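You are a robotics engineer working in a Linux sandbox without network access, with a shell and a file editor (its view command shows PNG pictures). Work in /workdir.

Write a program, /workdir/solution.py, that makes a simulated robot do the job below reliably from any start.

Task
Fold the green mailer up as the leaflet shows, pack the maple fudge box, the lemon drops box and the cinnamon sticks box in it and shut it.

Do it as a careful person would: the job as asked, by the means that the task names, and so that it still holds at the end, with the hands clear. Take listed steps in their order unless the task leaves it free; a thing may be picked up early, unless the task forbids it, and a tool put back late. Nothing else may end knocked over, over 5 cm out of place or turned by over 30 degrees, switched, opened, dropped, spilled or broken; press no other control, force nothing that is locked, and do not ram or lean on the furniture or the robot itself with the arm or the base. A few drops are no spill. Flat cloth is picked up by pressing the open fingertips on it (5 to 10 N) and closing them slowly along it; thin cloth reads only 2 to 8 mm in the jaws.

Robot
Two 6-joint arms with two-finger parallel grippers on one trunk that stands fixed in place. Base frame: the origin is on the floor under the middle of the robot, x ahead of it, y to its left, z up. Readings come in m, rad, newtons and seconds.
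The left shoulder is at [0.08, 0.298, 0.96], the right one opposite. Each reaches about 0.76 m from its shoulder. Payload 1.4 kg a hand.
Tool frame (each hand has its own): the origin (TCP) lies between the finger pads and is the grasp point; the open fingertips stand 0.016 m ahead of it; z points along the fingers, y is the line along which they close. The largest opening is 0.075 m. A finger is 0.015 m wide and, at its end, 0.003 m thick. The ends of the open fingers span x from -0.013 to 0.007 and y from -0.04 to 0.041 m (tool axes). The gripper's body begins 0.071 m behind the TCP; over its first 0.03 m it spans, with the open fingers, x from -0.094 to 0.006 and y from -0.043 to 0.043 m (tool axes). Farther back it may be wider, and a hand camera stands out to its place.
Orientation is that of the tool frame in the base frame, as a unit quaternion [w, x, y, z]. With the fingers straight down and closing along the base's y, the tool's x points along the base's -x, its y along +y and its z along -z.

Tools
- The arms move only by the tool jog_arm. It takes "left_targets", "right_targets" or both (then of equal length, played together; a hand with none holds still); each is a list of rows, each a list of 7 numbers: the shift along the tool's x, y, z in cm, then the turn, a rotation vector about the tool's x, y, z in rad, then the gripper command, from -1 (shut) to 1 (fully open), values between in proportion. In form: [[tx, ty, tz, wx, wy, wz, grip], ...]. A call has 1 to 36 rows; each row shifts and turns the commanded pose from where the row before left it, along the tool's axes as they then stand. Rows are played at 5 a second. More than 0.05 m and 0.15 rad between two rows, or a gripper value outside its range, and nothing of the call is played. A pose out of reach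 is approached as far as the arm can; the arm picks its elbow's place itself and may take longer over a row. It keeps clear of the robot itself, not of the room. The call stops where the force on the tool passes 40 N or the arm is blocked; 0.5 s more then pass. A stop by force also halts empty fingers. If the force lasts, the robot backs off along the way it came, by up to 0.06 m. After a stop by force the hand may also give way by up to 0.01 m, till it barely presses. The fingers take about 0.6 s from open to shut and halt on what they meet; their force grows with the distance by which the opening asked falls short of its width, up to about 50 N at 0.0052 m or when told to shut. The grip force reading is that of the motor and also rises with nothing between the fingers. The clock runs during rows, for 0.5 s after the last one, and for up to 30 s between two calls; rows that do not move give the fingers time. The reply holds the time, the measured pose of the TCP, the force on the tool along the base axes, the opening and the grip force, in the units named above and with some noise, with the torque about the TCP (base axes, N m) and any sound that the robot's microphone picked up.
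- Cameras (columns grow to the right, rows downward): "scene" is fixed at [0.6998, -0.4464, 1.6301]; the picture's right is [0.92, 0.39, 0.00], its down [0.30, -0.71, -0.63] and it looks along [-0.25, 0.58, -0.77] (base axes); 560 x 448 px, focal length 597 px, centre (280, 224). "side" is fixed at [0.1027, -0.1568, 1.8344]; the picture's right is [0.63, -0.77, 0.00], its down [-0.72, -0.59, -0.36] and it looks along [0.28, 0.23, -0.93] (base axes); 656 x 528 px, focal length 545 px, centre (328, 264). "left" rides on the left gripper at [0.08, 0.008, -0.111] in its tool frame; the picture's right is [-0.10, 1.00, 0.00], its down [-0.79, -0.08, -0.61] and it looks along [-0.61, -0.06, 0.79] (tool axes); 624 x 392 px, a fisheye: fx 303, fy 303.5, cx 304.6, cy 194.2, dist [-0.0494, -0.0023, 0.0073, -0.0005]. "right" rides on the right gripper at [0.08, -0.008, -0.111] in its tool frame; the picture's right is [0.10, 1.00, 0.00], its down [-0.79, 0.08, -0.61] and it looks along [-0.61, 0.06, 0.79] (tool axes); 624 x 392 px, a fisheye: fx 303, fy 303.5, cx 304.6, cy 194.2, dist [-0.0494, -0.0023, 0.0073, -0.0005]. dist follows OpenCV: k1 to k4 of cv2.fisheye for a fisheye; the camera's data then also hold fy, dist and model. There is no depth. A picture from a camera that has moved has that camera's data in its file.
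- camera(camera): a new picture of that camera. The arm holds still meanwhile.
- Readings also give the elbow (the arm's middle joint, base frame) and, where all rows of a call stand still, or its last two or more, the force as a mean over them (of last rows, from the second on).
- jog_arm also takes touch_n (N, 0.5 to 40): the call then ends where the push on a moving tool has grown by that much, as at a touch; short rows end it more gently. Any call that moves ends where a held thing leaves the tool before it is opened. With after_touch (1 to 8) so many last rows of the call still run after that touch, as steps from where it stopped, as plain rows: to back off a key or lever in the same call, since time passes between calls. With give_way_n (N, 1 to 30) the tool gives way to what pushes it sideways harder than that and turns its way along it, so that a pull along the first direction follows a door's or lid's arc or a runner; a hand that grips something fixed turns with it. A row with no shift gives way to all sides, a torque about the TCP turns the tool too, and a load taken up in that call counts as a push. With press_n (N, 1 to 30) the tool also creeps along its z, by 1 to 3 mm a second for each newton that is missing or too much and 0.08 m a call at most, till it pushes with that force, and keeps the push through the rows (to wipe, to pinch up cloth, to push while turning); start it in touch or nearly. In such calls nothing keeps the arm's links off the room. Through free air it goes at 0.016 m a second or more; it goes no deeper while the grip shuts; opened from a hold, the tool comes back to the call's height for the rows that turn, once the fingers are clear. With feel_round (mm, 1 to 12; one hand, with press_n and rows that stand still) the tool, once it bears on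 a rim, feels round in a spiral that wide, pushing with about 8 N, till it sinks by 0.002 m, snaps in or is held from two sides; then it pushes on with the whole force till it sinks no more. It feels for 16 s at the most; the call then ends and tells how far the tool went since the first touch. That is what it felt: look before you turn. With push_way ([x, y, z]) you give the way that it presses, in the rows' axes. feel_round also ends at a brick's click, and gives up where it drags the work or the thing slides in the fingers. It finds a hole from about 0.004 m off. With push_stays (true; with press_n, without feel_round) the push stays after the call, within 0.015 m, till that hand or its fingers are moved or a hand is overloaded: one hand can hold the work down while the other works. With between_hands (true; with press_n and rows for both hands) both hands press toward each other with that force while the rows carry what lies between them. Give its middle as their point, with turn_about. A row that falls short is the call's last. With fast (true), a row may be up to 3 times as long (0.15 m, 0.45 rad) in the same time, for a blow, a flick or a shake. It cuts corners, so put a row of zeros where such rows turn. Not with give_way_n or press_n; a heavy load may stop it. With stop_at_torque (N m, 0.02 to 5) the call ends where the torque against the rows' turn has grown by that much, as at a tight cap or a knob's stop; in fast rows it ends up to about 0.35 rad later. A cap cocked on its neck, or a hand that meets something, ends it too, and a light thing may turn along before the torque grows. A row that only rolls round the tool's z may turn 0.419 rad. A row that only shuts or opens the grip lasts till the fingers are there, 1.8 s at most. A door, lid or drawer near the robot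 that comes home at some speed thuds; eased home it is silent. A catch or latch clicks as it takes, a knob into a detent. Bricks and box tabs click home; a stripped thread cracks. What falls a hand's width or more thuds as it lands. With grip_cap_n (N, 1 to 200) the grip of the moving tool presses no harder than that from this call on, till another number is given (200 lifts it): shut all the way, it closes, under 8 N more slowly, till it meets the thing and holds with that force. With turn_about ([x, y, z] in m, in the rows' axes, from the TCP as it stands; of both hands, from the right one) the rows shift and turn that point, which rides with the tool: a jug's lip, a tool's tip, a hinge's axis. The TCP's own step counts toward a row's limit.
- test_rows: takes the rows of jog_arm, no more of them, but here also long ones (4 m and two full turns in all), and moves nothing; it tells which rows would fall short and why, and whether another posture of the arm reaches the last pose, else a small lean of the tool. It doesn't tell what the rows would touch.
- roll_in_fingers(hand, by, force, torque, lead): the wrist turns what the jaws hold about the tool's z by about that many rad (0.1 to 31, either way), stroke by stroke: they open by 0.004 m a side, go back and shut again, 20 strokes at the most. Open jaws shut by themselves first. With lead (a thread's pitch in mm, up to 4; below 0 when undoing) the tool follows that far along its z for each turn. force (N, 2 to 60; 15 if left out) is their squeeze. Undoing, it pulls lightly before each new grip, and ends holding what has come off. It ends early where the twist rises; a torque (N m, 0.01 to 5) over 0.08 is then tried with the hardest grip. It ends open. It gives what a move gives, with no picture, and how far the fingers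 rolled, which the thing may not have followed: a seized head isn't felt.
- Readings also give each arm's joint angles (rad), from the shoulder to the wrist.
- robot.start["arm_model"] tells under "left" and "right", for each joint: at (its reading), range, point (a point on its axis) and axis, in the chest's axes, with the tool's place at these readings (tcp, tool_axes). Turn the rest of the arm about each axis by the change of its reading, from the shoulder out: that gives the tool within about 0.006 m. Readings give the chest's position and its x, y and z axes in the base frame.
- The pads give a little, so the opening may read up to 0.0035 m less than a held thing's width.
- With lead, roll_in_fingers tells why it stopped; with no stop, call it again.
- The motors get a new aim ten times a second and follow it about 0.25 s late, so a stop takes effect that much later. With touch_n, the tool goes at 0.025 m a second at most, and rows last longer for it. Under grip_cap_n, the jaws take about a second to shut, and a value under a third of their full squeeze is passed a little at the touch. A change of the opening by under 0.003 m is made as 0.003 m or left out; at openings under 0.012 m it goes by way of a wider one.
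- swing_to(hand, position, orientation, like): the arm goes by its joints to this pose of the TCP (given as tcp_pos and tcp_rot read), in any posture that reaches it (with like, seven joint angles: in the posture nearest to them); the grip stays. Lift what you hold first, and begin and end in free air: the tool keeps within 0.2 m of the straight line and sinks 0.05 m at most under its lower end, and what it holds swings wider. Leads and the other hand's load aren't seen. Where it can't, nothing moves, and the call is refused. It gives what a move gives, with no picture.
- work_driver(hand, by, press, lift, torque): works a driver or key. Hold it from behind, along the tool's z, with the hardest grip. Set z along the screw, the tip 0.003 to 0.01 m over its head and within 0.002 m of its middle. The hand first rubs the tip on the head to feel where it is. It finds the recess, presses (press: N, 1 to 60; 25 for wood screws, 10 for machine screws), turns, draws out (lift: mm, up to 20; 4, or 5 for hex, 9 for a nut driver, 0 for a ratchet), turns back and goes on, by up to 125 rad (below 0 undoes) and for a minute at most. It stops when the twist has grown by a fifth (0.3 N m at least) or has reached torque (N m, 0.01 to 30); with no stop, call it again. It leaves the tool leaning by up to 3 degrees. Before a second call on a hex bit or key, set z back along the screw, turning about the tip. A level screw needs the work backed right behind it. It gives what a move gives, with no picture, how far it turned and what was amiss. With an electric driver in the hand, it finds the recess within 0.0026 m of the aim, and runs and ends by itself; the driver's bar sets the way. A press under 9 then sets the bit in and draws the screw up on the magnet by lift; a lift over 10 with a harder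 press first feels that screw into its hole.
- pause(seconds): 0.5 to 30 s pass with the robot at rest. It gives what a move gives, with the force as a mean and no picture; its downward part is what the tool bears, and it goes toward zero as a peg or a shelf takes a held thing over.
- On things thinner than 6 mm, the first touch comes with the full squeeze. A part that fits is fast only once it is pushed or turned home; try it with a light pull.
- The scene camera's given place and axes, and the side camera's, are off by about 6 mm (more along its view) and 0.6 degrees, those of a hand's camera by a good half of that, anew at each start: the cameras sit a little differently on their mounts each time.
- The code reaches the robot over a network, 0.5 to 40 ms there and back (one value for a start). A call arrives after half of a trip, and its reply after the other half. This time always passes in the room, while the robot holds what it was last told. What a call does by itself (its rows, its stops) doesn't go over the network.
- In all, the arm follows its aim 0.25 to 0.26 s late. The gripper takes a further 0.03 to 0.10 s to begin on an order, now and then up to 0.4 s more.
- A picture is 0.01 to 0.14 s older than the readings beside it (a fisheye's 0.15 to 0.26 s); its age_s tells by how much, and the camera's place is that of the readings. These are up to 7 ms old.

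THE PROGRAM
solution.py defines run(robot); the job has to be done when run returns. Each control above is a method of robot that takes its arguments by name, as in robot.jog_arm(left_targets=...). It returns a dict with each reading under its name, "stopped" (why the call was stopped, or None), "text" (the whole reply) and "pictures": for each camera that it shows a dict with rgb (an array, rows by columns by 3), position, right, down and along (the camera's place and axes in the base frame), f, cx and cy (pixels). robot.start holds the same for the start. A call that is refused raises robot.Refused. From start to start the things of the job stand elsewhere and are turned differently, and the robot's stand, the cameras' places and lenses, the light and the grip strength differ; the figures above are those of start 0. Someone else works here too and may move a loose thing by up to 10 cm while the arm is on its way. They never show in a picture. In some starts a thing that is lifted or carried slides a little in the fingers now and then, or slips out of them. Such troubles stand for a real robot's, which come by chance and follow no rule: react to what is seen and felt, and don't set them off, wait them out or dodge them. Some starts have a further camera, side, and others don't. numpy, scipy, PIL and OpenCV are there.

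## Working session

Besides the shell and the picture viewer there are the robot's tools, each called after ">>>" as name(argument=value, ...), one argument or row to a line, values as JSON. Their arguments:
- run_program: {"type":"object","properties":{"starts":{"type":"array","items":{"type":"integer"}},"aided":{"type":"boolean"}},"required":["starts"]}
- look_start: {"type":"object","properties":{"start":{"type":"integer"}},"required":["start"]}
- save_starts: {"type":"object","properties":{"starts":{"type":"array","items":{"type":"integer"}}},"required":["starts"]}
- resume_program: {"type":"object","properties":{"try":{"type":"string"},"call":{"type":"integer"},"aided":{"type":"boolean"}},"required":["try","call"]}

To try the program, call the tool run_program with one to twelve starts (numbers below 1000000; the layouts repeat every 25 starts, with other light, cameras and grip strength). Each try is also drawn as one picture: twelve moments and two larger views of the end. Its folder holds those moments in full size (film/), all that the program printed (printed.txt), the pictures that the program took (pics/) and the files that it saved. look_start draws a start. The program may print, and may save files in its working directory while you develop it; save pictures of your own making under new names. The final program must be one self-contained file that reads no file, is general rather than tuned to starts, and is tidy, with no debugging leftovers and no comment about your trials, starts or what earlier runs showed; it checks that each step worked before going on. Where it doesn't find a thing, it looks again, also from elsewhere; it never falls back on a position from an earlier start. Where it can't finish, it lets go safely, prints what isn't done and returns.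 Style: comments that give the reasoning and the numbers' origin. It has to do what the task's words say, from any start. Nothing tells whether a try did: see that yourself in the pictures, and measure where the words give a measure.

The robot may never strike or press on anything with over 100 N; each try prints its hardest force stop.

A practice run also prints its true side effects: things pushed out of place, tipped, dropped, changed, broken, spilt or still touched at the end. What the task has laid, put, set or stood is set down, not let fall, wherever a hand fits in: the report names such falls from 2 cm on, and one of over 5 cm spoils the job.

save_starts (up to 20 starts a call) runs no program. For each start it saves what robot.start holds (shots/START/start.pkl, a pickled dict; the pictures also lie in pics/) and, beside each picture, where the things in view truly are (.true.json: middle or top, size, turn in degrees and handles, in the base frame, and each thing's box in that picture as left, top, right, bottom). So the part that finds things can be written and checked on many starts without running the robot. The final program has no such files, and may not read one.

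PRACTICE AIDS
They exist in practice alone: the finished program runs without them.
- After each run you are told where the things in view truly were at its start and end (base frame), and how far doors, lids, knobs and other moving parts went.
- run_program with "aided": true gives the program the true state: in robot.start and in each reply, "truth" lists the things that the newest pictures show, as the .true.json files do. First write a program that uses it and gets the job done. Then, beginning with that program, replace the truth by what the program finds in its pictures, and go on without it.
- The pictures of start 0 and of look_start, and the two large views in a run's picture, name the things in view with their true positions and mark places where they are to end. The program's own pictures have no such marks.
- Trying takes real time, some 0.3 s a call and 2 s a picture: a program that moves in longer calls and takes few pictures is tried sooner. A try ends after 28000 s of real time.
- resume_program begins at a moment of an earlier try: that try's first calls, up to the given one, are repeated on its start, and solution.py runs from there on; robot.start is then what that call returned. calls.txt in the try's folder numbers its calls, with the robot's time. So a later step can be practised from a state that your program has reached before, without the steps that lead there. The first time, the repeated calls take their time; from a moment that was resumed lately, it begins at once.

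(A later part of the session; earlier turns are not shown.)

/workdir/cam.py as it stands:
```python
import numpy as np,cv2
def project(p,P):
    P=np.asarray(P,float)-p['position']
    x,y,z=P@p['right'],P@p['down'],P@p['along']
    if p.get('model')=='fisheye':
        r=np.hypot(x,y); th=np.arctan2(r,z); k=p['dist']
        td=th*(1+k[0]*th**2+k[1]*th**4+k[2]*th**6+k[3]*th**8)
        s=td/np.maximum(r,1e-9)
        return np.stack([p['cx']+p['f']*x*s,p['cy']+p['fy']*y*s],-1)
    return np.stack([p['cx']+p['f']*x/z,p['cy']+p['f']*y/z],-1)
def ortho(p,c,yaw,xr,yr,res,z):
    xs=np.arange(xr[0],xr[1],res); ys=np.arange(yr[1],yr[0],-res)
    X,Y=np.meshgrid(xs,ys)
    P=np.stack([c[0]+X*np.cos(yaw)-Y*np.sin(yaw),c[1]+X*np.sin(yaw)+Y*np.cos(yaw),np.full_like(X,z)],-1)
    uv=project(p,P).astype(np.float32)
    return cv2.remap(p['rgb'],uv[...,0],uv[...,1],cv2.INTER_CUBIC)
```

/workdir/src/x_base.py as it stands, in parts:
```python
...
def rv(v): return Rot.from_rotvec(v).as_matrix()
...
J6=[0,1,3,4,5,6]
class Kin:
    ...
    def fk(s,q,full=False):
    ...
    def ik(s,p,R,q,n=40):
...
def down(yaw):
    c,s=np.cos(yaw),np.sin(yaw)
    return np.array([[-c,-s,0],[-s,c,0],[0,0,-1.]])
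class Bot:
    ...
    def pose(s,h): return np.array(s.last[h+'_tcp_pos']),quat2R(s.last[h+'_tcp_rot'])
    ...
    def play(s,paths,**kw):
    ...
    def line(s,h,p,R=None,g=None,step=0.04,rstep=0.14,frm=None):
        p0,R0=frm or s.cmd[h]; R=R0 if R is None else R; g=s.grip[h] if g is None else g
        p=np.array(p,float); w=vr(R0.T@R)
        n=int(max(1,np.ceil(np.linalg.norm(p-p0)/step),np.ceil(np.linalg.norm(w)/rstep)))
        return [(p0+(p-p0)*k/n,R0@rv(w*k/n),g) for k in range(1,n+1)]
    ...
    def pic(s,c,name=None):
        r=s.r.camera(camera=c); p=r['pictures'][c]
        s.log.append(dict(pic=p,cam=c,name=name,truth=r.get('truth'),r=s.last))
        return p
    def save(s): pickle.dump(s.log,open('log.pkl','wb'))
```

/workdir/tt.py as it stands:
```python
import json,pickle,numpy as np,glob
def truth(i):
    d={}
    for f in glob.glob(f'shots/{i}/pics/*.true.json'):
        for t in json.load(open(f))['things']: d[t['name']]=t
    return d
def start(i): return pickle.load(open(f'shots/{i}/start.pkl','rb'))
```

View /workdir/v/g.png

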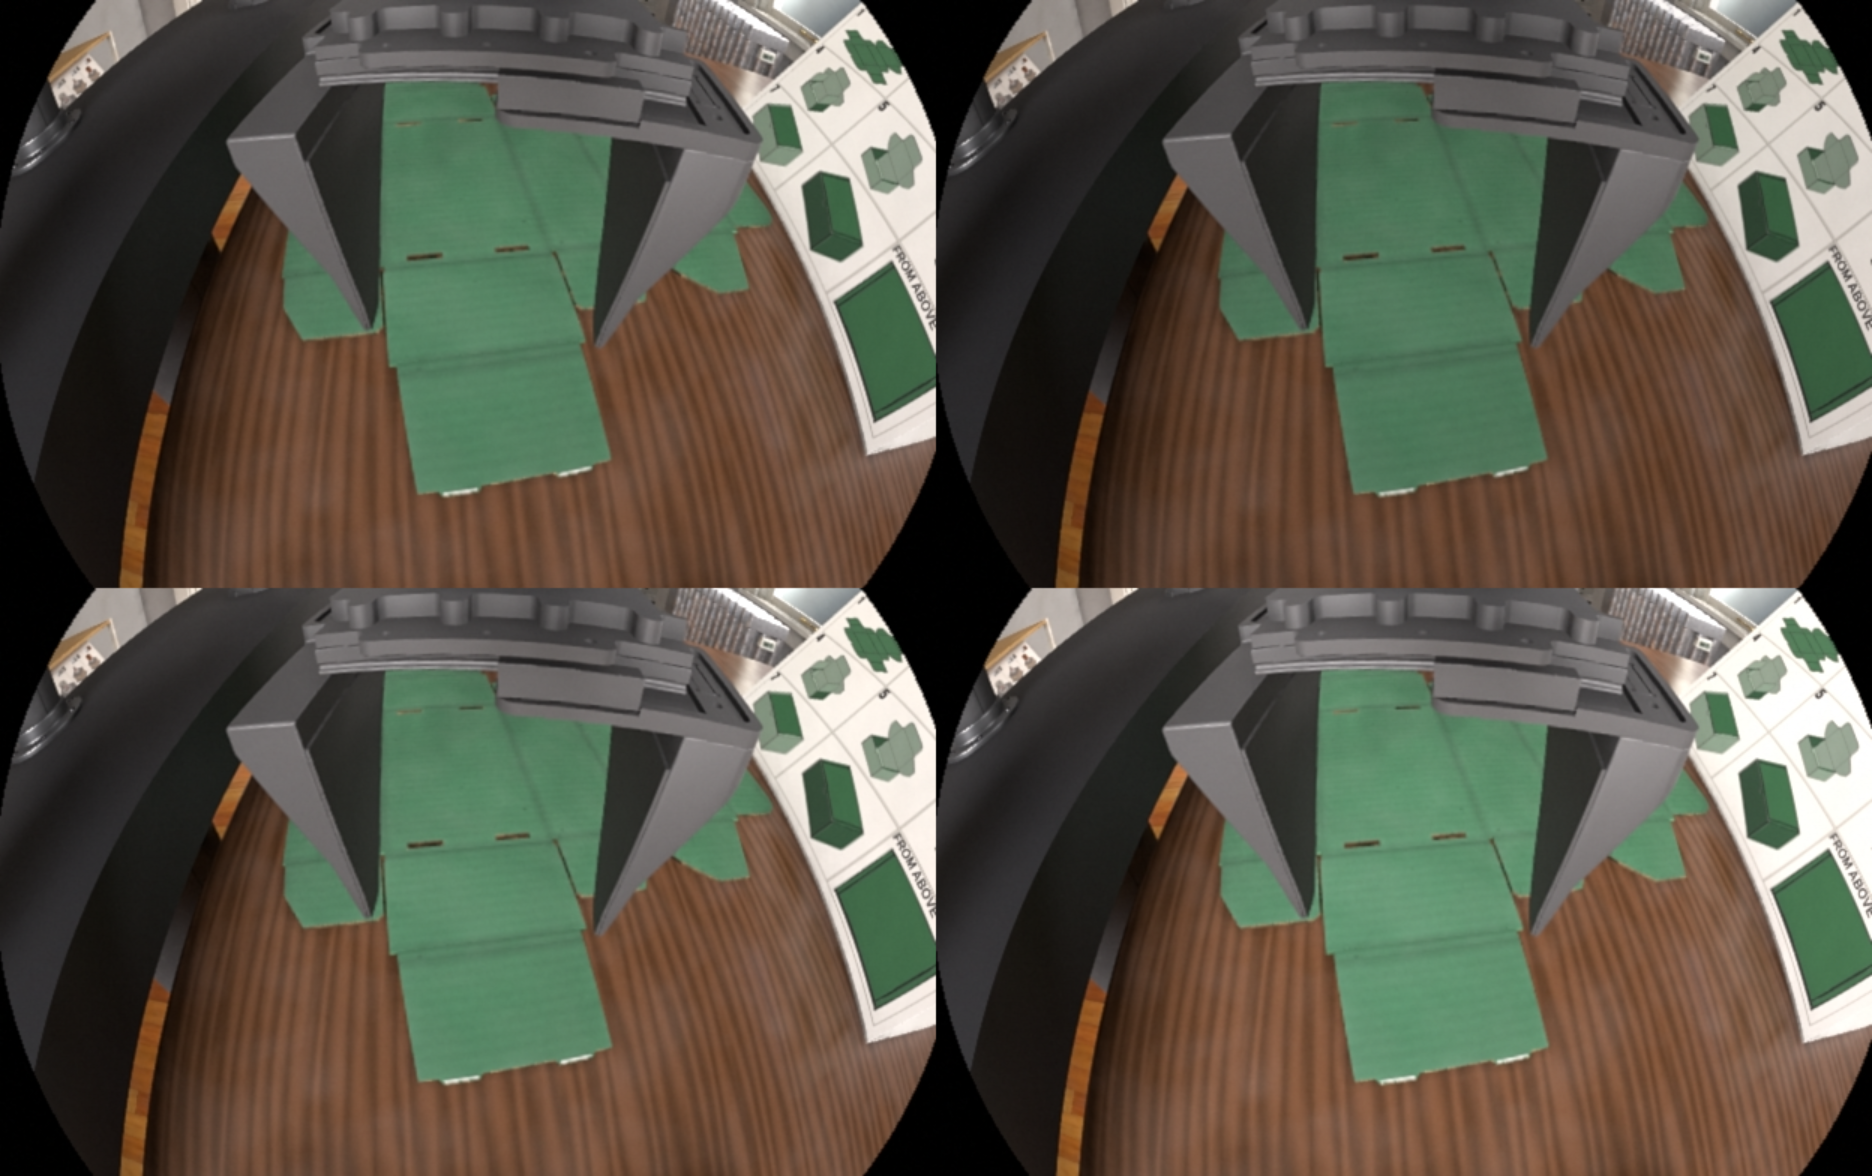

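```bash
cd /workdir
cat >> src/x_base.py <<'E'

DB=np.array([0.007,0.020,0.018,0.016,0.016,0.016]); BIAS=np.array([0,-0.004,0,0,0,0])
class Bot2(Bot):
    """des = wanted pose; the command runs ahead of it by each joint's dead band"""
    def __init__(s,robot):
        super().__init__(robot)
        s.des=dict(s.cmd); s.qd={h:s.qm(h) for h in s.cmd}; s.off={h:np.zeros(6) for h in s.cmd}
    def qm(s,h):
        return s.kin[h].ik(*s.pose(h),s.q(h))[0]
    def ln(s,h,p,R=None,g=None,step=0.03,frm=None,rstep=0.1): return s.line(h,p,R,g,step,rstep,frm or s.des[h])
    def run(s,paths,hold=0,**kw):
        out={}
        for h,v in paths.items():
            K=s.kin[h]; o=[]
            for p,R,g in v:
                q,e=K.ik(p,R,s.qd[h])
                if e>1e-3: print('UNREACH',h,p,e,q)
                s.off[h]=np.clip(s.off[h]+8*(q-s.qd[h]),-DB,DB); s.qd[h]=q
                o.append((*K.fk(np.clip(q+s.off[h]+BIAS,K.rng[:,0],K.rng[:,1])),g))
            s.des[h]=v[-1][:2]; out[h]=o+[o[-1]]*hold
        r=s.play(out,**kw); s.log[-1]['des']=dict(s.des)
        return r
    def mv(s,h,p,R=None,g=None,step=0.03,hold=0,**kw): return s.run({h:s.ln(h,p,R,g,step)},hold,**kw)
    def err(s,h): return (s.pose(h)[0]-s.des[h][0])*1000
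    def ang(s):
        return {t['name'][13:]:t['now'] for t in s.last['truth'] if 'now' in t and abs(t['now'])>0.3}
def mframe(tr):
    d={t['name']:t for t in tr}; m=d['green mailer']; y=np.radians(m['yaw'])
    return np.array([*m['centre'][:2],0.75]),rv([0,0,y])
E
cat > src/e2.py <<'E'
def run(robot):
    b=Bot2(robot)
    try:
        c,M=mframe(robot.start['truth']); W=lambda x,y,z: c+M@np.array([x,y,z])/1000
        Rr=rv([0.9,0,0])@down(np.pi/2-0.2)
        b.run({'left':b.ln('left',[0.33,0.08,0.86],down(0)),'right':b.ln('right',[0.33,-0.08,0.90],Rr)})
        print(b.err('left'),b.err('right'))
        for yaw,g in ((0,1),(-np.pi/2,1),(-np.pi/2,-1)):
            b.mv('left',[0.33,0.08,0.86],down(yaw),g,hold=4); print(b.err('left'))
            b.pic('right')
        al=np.radians(35)
        R=rv(M[:,1]*al)@M@down(np.pi/2)      # leaning outward, tool y along -x_m
        tip=np.array([-0.003,-0.039,0.016])
        T=lambda x,y,z,R=R: W(x,y,z)-R@tip
        b.run({'left':b.ln('left',W(0,0,50),down(-0.5),-1),'right':b.ln('right',T(262,0,30),R,1)})
        print(b.err('left'),b.err('right'))
        for z in (25,22,19,16,13,10,7,4):
            r=b.mv('left',W(0,0,z),step=0.005); print('L',z,b.err('left'),r['left_contact_force'])
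        for z in (10,6,3,0,-3,-6):
            r=b.mv('right',T(262,0,z),step=0.005); print('R',z,b.err('right'),r['right_contact_force'])
        b.pic('right')
        for x in (252,246,240,234,228,222):
            r=b.mv('right',T(x,0,-3),step=0.003); print('R',x,b.err('right'),r['right_contact_force'],b.ang())
        b.pic('right')
        for a in (2,4,6,9,12,16,20,30,45,60,75,90):
            A=np.radians(a); rad=129 if a<25 else 115
            r=b.mv('right',T(93+rad*np.cos(A),0,rad*np.sin(A)),step=0.005); print('R',a,b.err('right'),r['right_contact_force'],b.ang())
            if a in (12,45,90): b.pic('right'); print(b.log[-1]['truth'] and {t['name'][13:]:t['now'] for t in b.log[-1]['truth'] if 'now' in t})
        b.mv('right',T(220,0,150)); b.pic('right'); print({t['name'][13:]:t['now'] for t in b.log[-1]['truth'] if 'now' in t})
        robot.pause(seconds=20); b.pic('right'); print({t['name'][13:]:t['now'] for t in b.log[-1]['truth'] if 'now' in t})
    finally: b.save()
E
cat src/x_base.py src/e2.py > solution.py
```

```text
(no output)
```

>>> run_program(
  starts=[9],
  aided=true,
)

```text
start 9: the program ran to its end; ended at 70 s after 49 calls; force stops 0; side effects: gift mailer is still touched; picture: runs/005_start9/film.png
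truly, at the start (base frame, m): green mailer middle [0.317, 0.04, 0.751], turned -82.0 degrees; maple fudge box middle [0.242, -0.38, 0.774], turned -90.0 degrees; green mailer inside top [0.321, 0.04, 0.753], turned -82.0 degrees; lemon drops box middle [0.33, -0.38, 0.774], turned -90.0 degrees; cinnamon sticks box middle [0.418, -0.38, 0.774], turned -90.0 degrees; green mailer front wall middle [0.226, 0.027, 0.751], turned to 0.0 degrees (shut 90.0, open 0.0); green mailer right front ear middle [0.244, -0.087, 0.751], turned to -0.0 degrees (shut 90.0, open 0.0); presents board middle [0.33, -0.38, 0.758], turned -90.0 degrees; green mailer right outer wall middle [0.335, -0.088, 0.751], turned to -0.0 degrees (shut 90.0, open 0.0); green mailer right wall top middle [0.341, -0.126, 0.751], turned to 0.0 degrees (shut 90.0, open 0.0); green mailer right back ear middle [0.423, -0.061, 0.751], turned to 0.0 degrees (shut 90.0, open 0.0); green mailer back wall middle [0.409, 0.053, 0.751], turned to -0.0 degrees (shut 90.0, open 0.0); green mailer right inner wall middle [0.346, -0.164, 0.751], turned to 0.0 degrees (shut 90.0, open 0.0); green mailer left front ear middle [0.211, 0.141, 0.751], turned to -0.0 degrees (shut 90.0, open 0.0); green mailer left outer wall middle [0.299, 0.168, 0.751], turned to -0.0 degrees (shut 90.0, open 0.0); green mailer left back ear middle [0.391, 0.167, 0.751], turned to 0.0 degrees (shut 90.0, open 0.0)
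truly, at the end (base frame, m): green mailer middle [0.317, 0.04, 0.751], turned -82.0 degrees; maple fudge box middle [0.242, -0.38, 0.774], turned -90.0 degrees; green mailer inside top [0.321, 0.041, 0.753], turned -82.0 degrees; lemon drops box middle [0.33, -0.38, 0.774], turned -90.0 degrees; cinnamon sticks box middle [0.418, -0.38, 0.774], turned -90.0 degrees; green mailer back wall middle [0.408, 0.053, 0.751], turned to 0.0 degrees (shut 90.0, open 0.0); green mailer front wall middle [0.226, 0.027, 0.751], turned to 0.0 degrees (shut 90.0, open 0.0); green mailer right outer wall middle [0.335, -0.088, 0.752], turned to 0.0 degrees (shut 90.0, open 0.0); green mailer left outer wall middle [0.299, 0.168, 0.751], turned to 0.0 degrees (shut 90.0, open 0.0); green mailer right back ear middle [0.423, -0.061, 0.751], turned to 0.0 degrees (shut 90.0, open 0.0); green mailer left back ear middle [0.391, 0.167, 0.751], turned to 0.0 degrees (shut 90.0, open 0.0); green mailer right front ear middle [0.244, -0.087, 0.752], turned to 0.0 degrees (shut 90.0, open 0.0); green mailer left front ear middle [0.211, 0.141, 0.752], turned to 0.0 degrees (shut 90.0, open 0.0); green mailer right wall top middle [0.341, -0.126, 0.752], turned to 0.4 degrees (shut 90.0, open 0.0); green mailer left wall top middle [0.294, 0.206, 0.751], turned to -0.0 degrees (shut 90.0, open 0.0); green mailer lid middle [0.498, 0.066, 0.751], turned to -0.0 degrees (shut 90.0, open 0.0)
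truly, parts that move: green mailer front wall turns from 90 (shut) to 0 (open) degrees: 0 at the start, 0 to 0 on the way, 0 at the end; green mailer right front ear turns from 90 (shut) to 0 (open) degrees: -0 at the start, -0 to -0 on the way, 0 at the end; green mailer right outer wall turns from 90 (shut) to 0 (open) degrees: -0 at the start, -0 to 1.8 on the way, 0 at the end; green mailer right wall top turns from 90 (shut) to 0 (open) degrees: 0 at the start, 0 to 3.5 on the way, 0.4 at the end; green mailer right back ear turns from 90 (shut) to 0 (open) degrees: 0 at the start, 0 to 0 on the way, 0 at the end; green mailer back wall turns from 90 (shut) to 0 (open) degrees: -0 at the start, -0 to -0 on the way, 0 at the end; green mailer right inner wall turns from 90 (shut) to 0 (open) degrees: 0 at the start, 0 to 3.3 on the way, 0.5 at the end; green mailer left front ear turns from 90 (shut) to 0 (open) degrees: -0 at the start, -0 to -0 on the way, 0 at the end
3 -9.0495  4.3241] [4.6, -5.8, 2.3] {}
R 222 [  5.8433 -13.8911   3.8241] [6.4, -8.4, 5.1] {}
R 2 [  5.7542 -13.7689  -3.5779] [3.4, -5.5, -3.4] {}
R 4 [  5.387  -14.0023  -5.6745] [1.5, -5.3, -3.3] {'right outer wall': 0.9}
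R 6 [  5.2417 -14.1909  -5.7601] [1.0, -6.5, -3.6] {'right inner wall': 1.2, 'right wall top': 1.4, 'right outer wall': 1.3}
R 9 [  5.0643 -14.5638  -5.856 ] [1.3, -6.2, -3.4] {'right inner wall': 3.3, 'right wall top': 3.5, 'right outer wall': 1.8}
R 12 [-0.0644 -2.7826 -2.6965] [-0.6, -0.6, -3.6] {'right inner wall': 0.5, 'right wall top': 0.4}
{'right inner wall': 0.5, 'right wall top': 0.4, 'back wall': 0.0, 'right outer wall': 0.0, 'front wall': 0.0, 'left outer wall': 0.0, 'right front ear': 0.0, 'right back ear': 0.0, 'left back ear': 0.0, 'left front ear': 0.0, 'left wall top': -0.0}
R 16 [ 0.1388 -3.0397 -1.7331] [-1.7, -1.8, -3.7] {'right inner wall': 0.5, 'right wall top': 0.4}
R 20 [ 0.826  -3.895  -1.6965] [-1.2, -0.9, -3.3] {'right inner wall': 0.5, 'right wall top': 0.4}
R 30 [-2.364  -2.412  -0.8759] [0.1, -0.8, -2.6] {'right wall top': 0.4, 'right inner wall': 0.5}
R 45 [-1.1205 -1.8098 -1.4932] [-0.4, -1.1, -2.8] {'right wall top': 0.4, 'right inner wall': 0.5}
{'back wall': 0.0, 'front wall': 0.0, 'right wall top': 0.4, 'right outer wall': 0.0, 'right inner wall': 0.5, 'left outer wall': 0.0, 'right back ear': 0.0, 'right front ear': 0.0, 'left back ear': 0.0, 'left front ear': 0.0, 'left wall top': -0.0}
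R 60 [ -1.3058 -10.3952  -5.1688] [0.5, -4.1, -3.7] {'right wall top': 0.4, 'right inner wall': 0.5}
R 75 [  5.1543 -28.3611 -12.7574] [0.8, -10.0, -4.5] {'right wall top': 0.4, 'right inner wall': 0.5}
R 90 [  9.1966 -57.6357 -16.5759] [0.2, -10.6, -4.3] {'right wall top': 0.4, 'right inner wall': 0.5}
{'back wall': 0.0, 'front wall': 0.0, 'right outer wall': 0.0, 'left outer wall': 0.0, 'right wall top': 0.4, 'right back ear': 0.0, 'left back ear': 0.0, 'right front ear': 0.0, 'left front ear': 0.0, 'right inner wall': 0.5, 'left wall top': -0.0}
{'back wall': 0.0, 'front wall': 0.0, 'right outer wall': 0.0, 'left outer wall': 0.0, 'right back ear': 0.0, 'left back ear': 0.0, 'right front ear': 0.0, 'left front ear': 0.0, 'right wall top': 0.4, 'left wall top': -0.0, 'lid': -0.0}
{'back wall': 0.0, 'front wall': 0.0, 'right outer wall': 0.0, 'left outer wall': 0.0, 'right back ear': 0.0, 'left back ear': 0.0, 'right front ear': 0.0, 'left front ear': 0.0, 'right wall top': 0.4, 'left wall top': -0.0, 'lid': -0.0}
```

```bash
cd /workdir; head -26 runs/005_start9/printed.txt | cut -c1-200; python3 -c "
import pickle,cv2,numpy as np
L=pickle.load(open('runs/005_start9/log.pkl','rb'))
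ims=[l['pic']['rgb'][::-1,::-1,::-1] for l in L if 'pic' in l]
cv2.imwrite('v/g.png',cv2.resize(np.vstack([np.hstack(ims[0:2]),np.hstack([ims[2],ims[4]])]),None,fx=1.5,fy=1.5,interpolation=cv2.INTER_CUBIC))
"
```

```text
[-0.6  0.1  0. ] [-3.6 -2.8 -3.3]
[-0.7  0.2 -0.2]
[-1.1 -0.3 -3. ]
[-1.6  0.1 -3.2]
[ 1.1 -1.5  2. ] [-0.4236 -0.3804 -0.6759]
L 25 [-0.1 -0.9  2.8] [0.6, -0.5, 2.7]
L 22 [ 0.5 -1.6  2.6] [-0.2, -1.4, 2.2]
L 19 [ 0.9 -1.5  2.2] [-0.6, -1.7, 2.5]
L 16 [ 1.3 -1.6  3.2] [0.3, -1.4, 4.6]
L 13 [ 1.3 -1.6  5.9] [0.0, -1.5, 6.6]
L 10 [ 1.3 -1.6  8.7] [0.9, -0.4, 8.6]
L 7 [ 1.2 -1.7 11.4] [-1.4, 0.6, 8.9]
L 4 [ 1.2 -1.7 14.2] [0.3, 0.4, 11.3]
R 10 [-2.3236 -0.8804 -0.0759] [0.1, 0.7, 3.0]
R 6 [-1.6236 -1.0804 -0.1759] [0.9, -0.7, 2.6]
R 3 [-1.3236 -0.8804  0.0241] [-0.5, 0.2, 2.2]
R 0 [-1.2236 -0.9804  1.7241] [-0.3, 0.0, 5.3]
R -3 [-1.1236 -0.8804  4.6241] [0.5, -0.4, 6.6]
R -6 [-0.9236 -0.9804  7.4241] [0.2, -0.4, 7.8]
R 252 [ 0.3681 -7.783   4.3241] [5.9, -5.0, 2.9] {}
R 246 [  1.3032 -11.7246   4.0241] [5.7, -7.0, 4.1] {}
R 240 [  2.2382 -14.5663   3.8241] [3.0, -4.9, 0.7] {}
R 234 [ 2.7732 -7.2079  4.2241] [2.5, -1.6, 0.5] {}
R 228 [ 4.7083 -9.0495  4.3241] [4.6, -5.8, 2.3] {}
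R 222 [  5.8433 -13.8911   3.8241] [6.4, -8.4, 5.1] {}
R 2 [  5.7542 -13.7689  -3.5779] [3.4, -5.5, -3.4] {}
```

View /workdir/v/g.png

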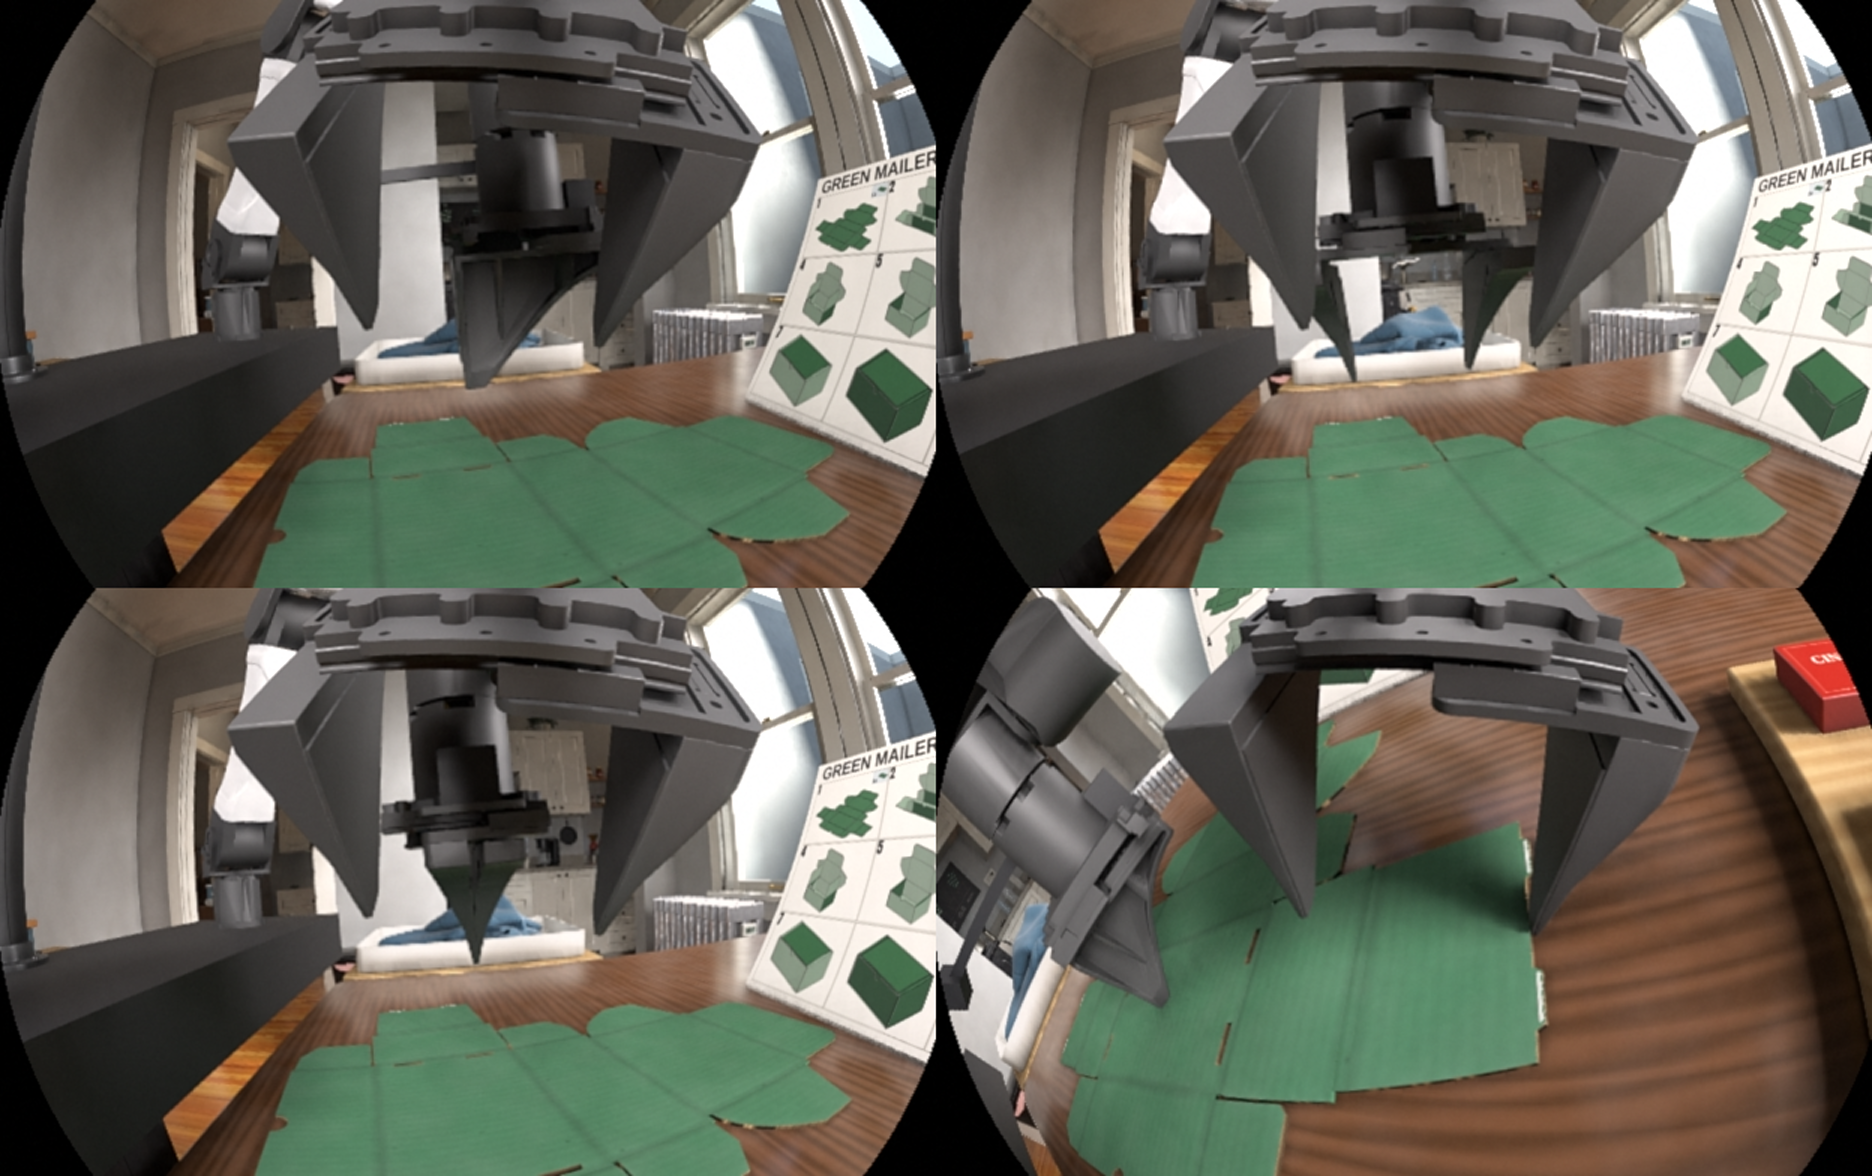

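View /workdir/runs/005_start9/film.png

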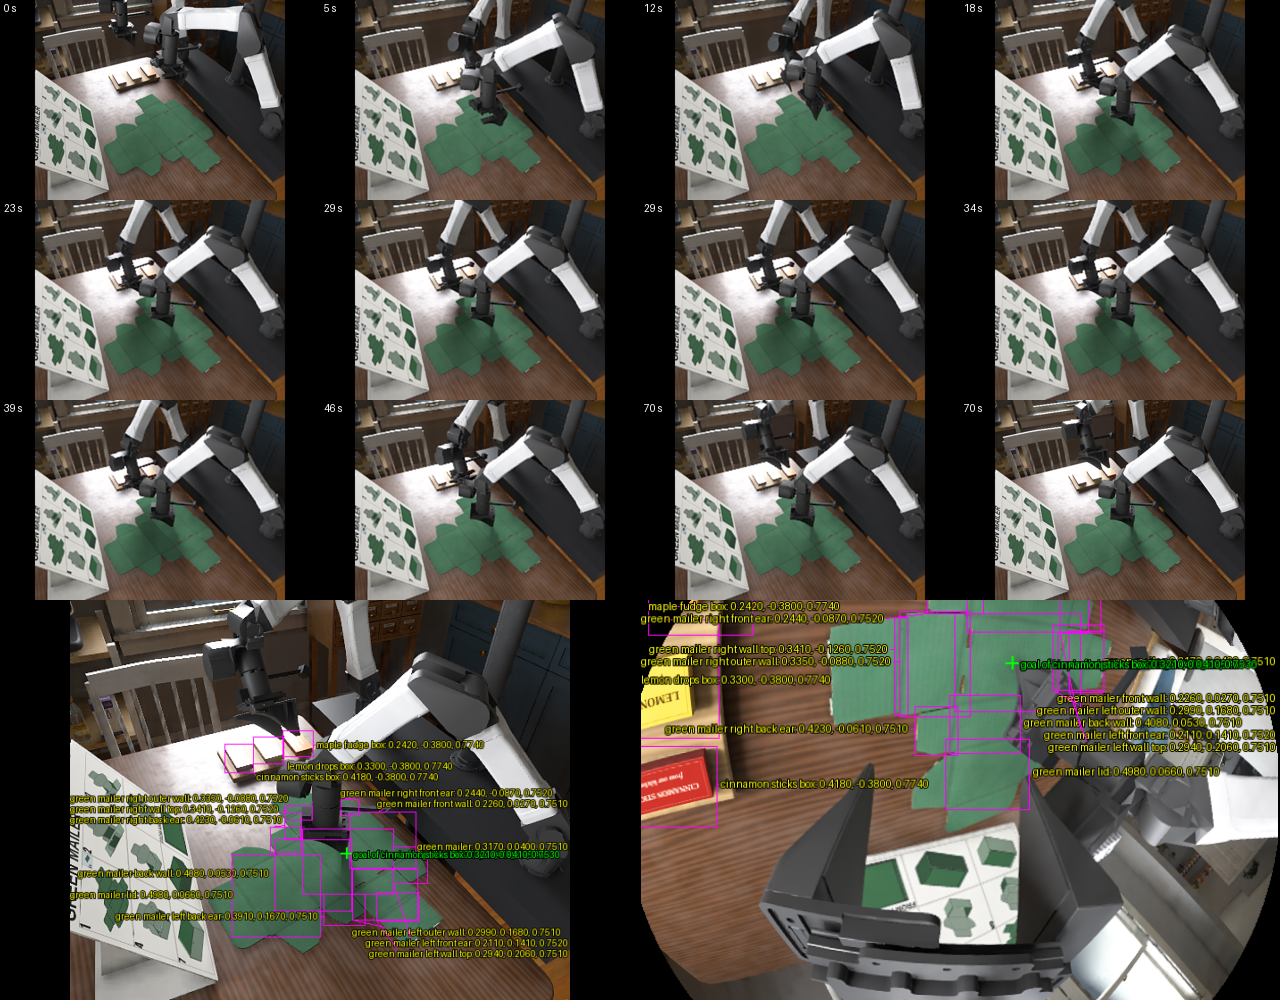

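```bash
cd /workdir; cat > an2.py <<'E'
import sys; sys.path.insert(0,'src')
from x_base import *; from tt import *; from cam import *
from scipy.optimize import least_squares
from scipy.ndimage import map_coordinates, gaussian_filter
half=[(0,-127.5),(90,-127.5),(90,-125),(118,-123),(145,-109),(145,-62),(142,-59),(93,-59),(93,-56.6),(164.3,-56.6),(164.3,-53.5),(241,-50),(241,50),(164.3,53.5),(164.3,56.6),(93,56.6),(93,59),(142,59),(145,62),(145,109),(118,123),(90,125),(90,127.4),(82,128.5),(100,133),(115,143),(133,160),(147,176),(147,207),(82,230),(83,237.5),(78.4,237.5),(78.4,280),(71,296),(55,303),(0,303)]
half=np.array(half,float)
def samples(half,step=4):
    poly=np.vstack([half,half[::-1]*[-1,1]]); P=[];T=[]
    for a,b in zip(poly[:-1],poly[1:]):
        l=np.linalg.norm(b-a)
        if l<8: continue
        for t in np.arange(2,l-2,step):
            p=a+(b-a)*t/l
            if 55<abs(p[1])<60 and abs(p[0])<147: continue
            P.append(p);T.append((b-a)/l)
    return np.array(P),np.array(T)
def green(rgb):
    f=gaussian_filter(rgb.astype(float),(0.7,0.7,0)); return (f[...,1]-f[...,0])/(f.sum(-1)/3+20)
def moved(p,x):
    R=rv(x[3:]); q=dict(p); q['position']=p['position']+x[:3]
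    for k in ('right','down','along'): q[k]=R@p[k]
    return q
def fit(p,c,M,x=None):
    g=green(p['rgb']); P,T=samples(half); N=np.c_[T[:,1],-T[:,0]]
    W=lambda P:c+np.c_[P,np.full(len(P),3.)]@M.T/1000
    x=np.zeros(6)
    for rng in (30,30,20,12,8,4,3):
        q=moved(p,x); u=project(q,W(P)); t=project(q,W(P+T))-u; t/=np.linalg.norm(t,axis=1)[:,None]; n=np.c_[t[:,1],-t[:,0]]
        n*=np.sign(((project(q,W(P+N))-u)*n).sum(1))[:,None]
        s=np.arange(-rng-2,rng+2.01,.5); uv=u[:,None]+n[:,None]*s[:,None]
        v=map_coordinates(g,[uv[...,1],uv[...,0]],order=1,cval=np.nan)
        d=np.nan_to_num(v[:,:-4]-v[:,4:]); d[~(v[:,:-4]>0.12)]=0; d[~(np.minimum(v[:,4:],np.roll(v,-2,1)[:,4:])<-0.05)]=0
        k=d.argmax(1); ok=d.max(1)>0.15; tgt=u+n*s[k+2][:,None]
        f=lambda x:np.r_[((project(moved(p,x),W(P[ok]))-tgt[ok])*n[ok]).sum(1),x[:3]/0.02,x[3:]/0.1]
        x=least_squares(f,x,loss='cauchy',f_scale=max(0.7,rng/5)).x
    r=f(x)[:-6]; print(ok.sum(),np.median(np.abs(r)),x[:3]*1000,np.degrees(x[3:]))
    return moved(p,x)
if __name__=='__main__':
  out=[]
  for run in ('004','005'):
    L=pickle.load(open(f'runs/{run}_start9/log.pkl','rb')); c=np.array([0.317,0.04,0.75]); M=rv([0,0,np.radians(-82)])
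    for l in L:
        if 'pic' in l:
            q=fit(l['pic'],c,M); im=ortho(q,c,np.radians(-82),(-.26,.26),(-.14,.32),0.001,0.753); out.append(im)
  cv2.imwrite('v/o.png',np.vstack([np.hstack([out[i] for i in r]) for r in ((0,1,3),(5,7,8),(11,15,16))])[...,::-1])
E
python3 an2.py
```

```text
167 0.45935014202053415 [-10.2691  -4.8603  -3.4026] [ 1.2136 -2.8712 -1.1572]
220 0.4560457604074578 [ 0.6774 -8.9697 -1.144 ] [ 3.0981 -1.8342 -0.1842]
164 0.3752794383639533 [-10.0209  -5.1913  -3.7263] [ 1.3155 -2.8247 -1.1177]
212 0.48466512566870656 [-2.1025 -1.3463  0.4086] [ 1.7429 -2.5769 -0.2423]
164 0.4583135643613687 [-10.2252  -4.8921  -3.3299] [ 1.2211 -2.849  -1.1507]
199 0.4905411533022415 [-0.3994 -1.9421  1.1053] [ 1.9435 -2.3516 -0.5376]
165 0.4059132865049803 [-10.3372  -4.7532  -3.4196] [ 1.1981 -2.871  -1.1703]
200 0.48873703735609775 [-0.6059 -1.0365  0.8521] [ 1.8539 -2.4037 -0.6109]
304 0.45276823127931676 [-8.0407 -3.7773 -2.2905] [ 0.035  -1.1435 -1.6094]
304 0.47111594714851635 [-8.0369 -3.9712 -2.5496] [ 0.0536 -1.1628 -1.5877]
304 0.4672819470555428 [-7.8263 -3.7797 -2.467 ] [ 0.0495 -1.1444 -1.5432]
254 0.41380169680477735 [-8.435   3.0393 -2.6901] [-0.9045 -1.7682 -0.6952]
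277 0.4903804098934468 [-8.4777  0.2601 -3.412 ] [-0.6533 -1.7669 -1.3371]
242 0.49334909129032106 [-6.647  -5.735  -7.8047] [-2.0927 -2.8179 -2.0379]
260 0.4589463558777821 [-10.4517  -0.5399  -7.1309] [-0.3603 -2.0729 -1.3811]
248 0.4433217283090787 [-10.6145   0.4808  -6.0062] [-0.3641 -2.1666 -1.9202]
278 0.4685368291057127 [-10.5411  15.72   -13.1694] [-0.3124 -2.2172 -1.7537]
283 0.4729781649588467 [-10.8777   1.1398  -6.9519] [-0.632  -1.9465 -1.1344]
```

View /workdir/v/o.png

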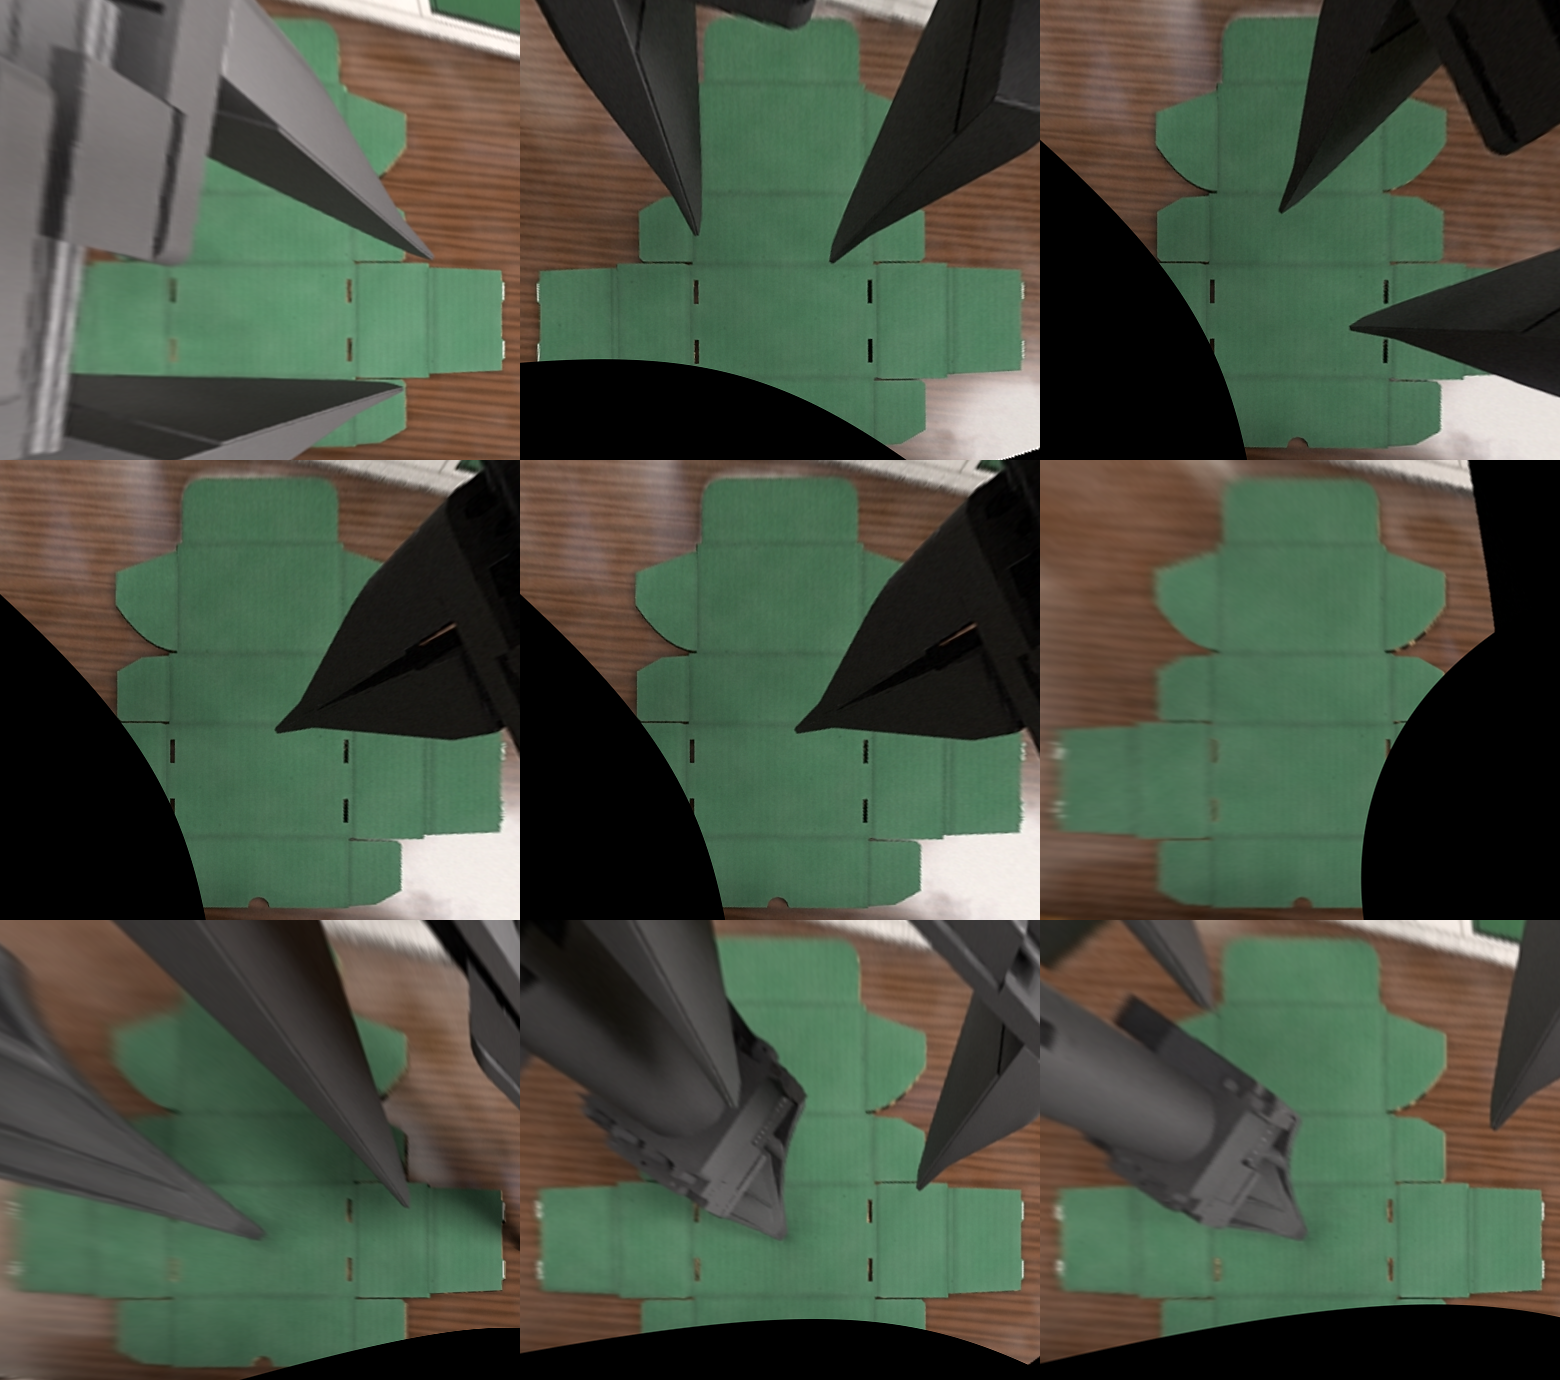

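```bash
cd /workdir; python3 - <<'E'
s=open('an2.py').read()
a=s.index('from scipy.optimize'); b=s.index("if __name__")
c=open('cam.py').read()
open('src/x_vis.py','w').write(c+s[a:b])
E
cat > src/e3.py <<'E'
def run(robot):
    b=Bot2(robot)
    try:
        c,M=mframe(robot.start['truth']); W=lambda x,y,z: c+M@np.array([x,y,z])/1000
        tip=np.array([-0.003,-0.0375,0.016])
        b.run({'left':b.ln('left',W(-10,90,50),down(-0.5),-1)})
        b.mv('left',W(-10,90,5),step=0.01)
        for al,name,yy,edge,hinge in ((10,'right back ear',85,145,90),(0,'right lid wing',192,147,82),(20,'right inner wall',0,241,93)):
            if yy!=85:
                b.mv('left',b.des['left'][0]+[0,0,0.04]); b.mv('left',W(-10,yy,45)); b.mv('left',W(-10,yy,5),step=0.01)
            R=rv(M[:,1]*np.radians(al))@M@down(np.pi/2)
            b.mv('right',b.des['right'][0]+[0,0,0.03])
            b.mv('right',W(edge+8,yy,60)-R@tip,R,1)
            b.mv('right',W(edge+8,yy,20)-R@tip,R,1,hold=2)
            p=b.pic('right'); q=fit(p,c,M)
            A=np.array([q[k] for k in ('right','down','along')]).T@np.array([p[k] for k in ('right','down','along')]); t=q['position']-A@p['position']
            Rr=A.T@R
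            T=lambda x,y,z: A.T@(W(x,y,z)-t)-Rr@tip
            def where():
                P,Rm=b.pose('right'); return np.round(M.T@(A@(P+Rm@tip)+t-c)*1000,1)
            b.mv('right',T(edge+8,yy,10),Rr)
            for z in (5,2,-1,-4,-7):
                r=b.mv('right',T(edge+8,yy,z),step=0.005); print('z',z,where())
                if where()[2]-z>2.5: break
            z0=where()[2]
            for x in (-4,-12,-20):
                r=b.mv('right',T(edge+x,yy,z0-1.5),step=0.003); print('x',x,where(),r['right_contact_force'],b.ang())
            for a in (3,6,10,15,20,30,40,50,60):
                An=np.radians(a); rad=edge-hinge-18
                r=b.mv('right',T(hinge+rad*np.cos(An),yy,z0+rad*np.sin(An)+a/6),step=0.004); print('a',a,where(),r['right_contact_force'],b.ang())
            b.pic('right')
            b.mv('right',b.des['right'][0]+M@[0.02,0,0.05],hold=3); b.pic('right'); print('released',b.ang())
            robot.pause(seconds=10); b.mv('right',b.des['right'][0]); print('later',b.ang())
    finally: b.save()
E
cat src/x_base.py src/x_vis.py src/e3.py > solution.py
```

```text
(no output)
```

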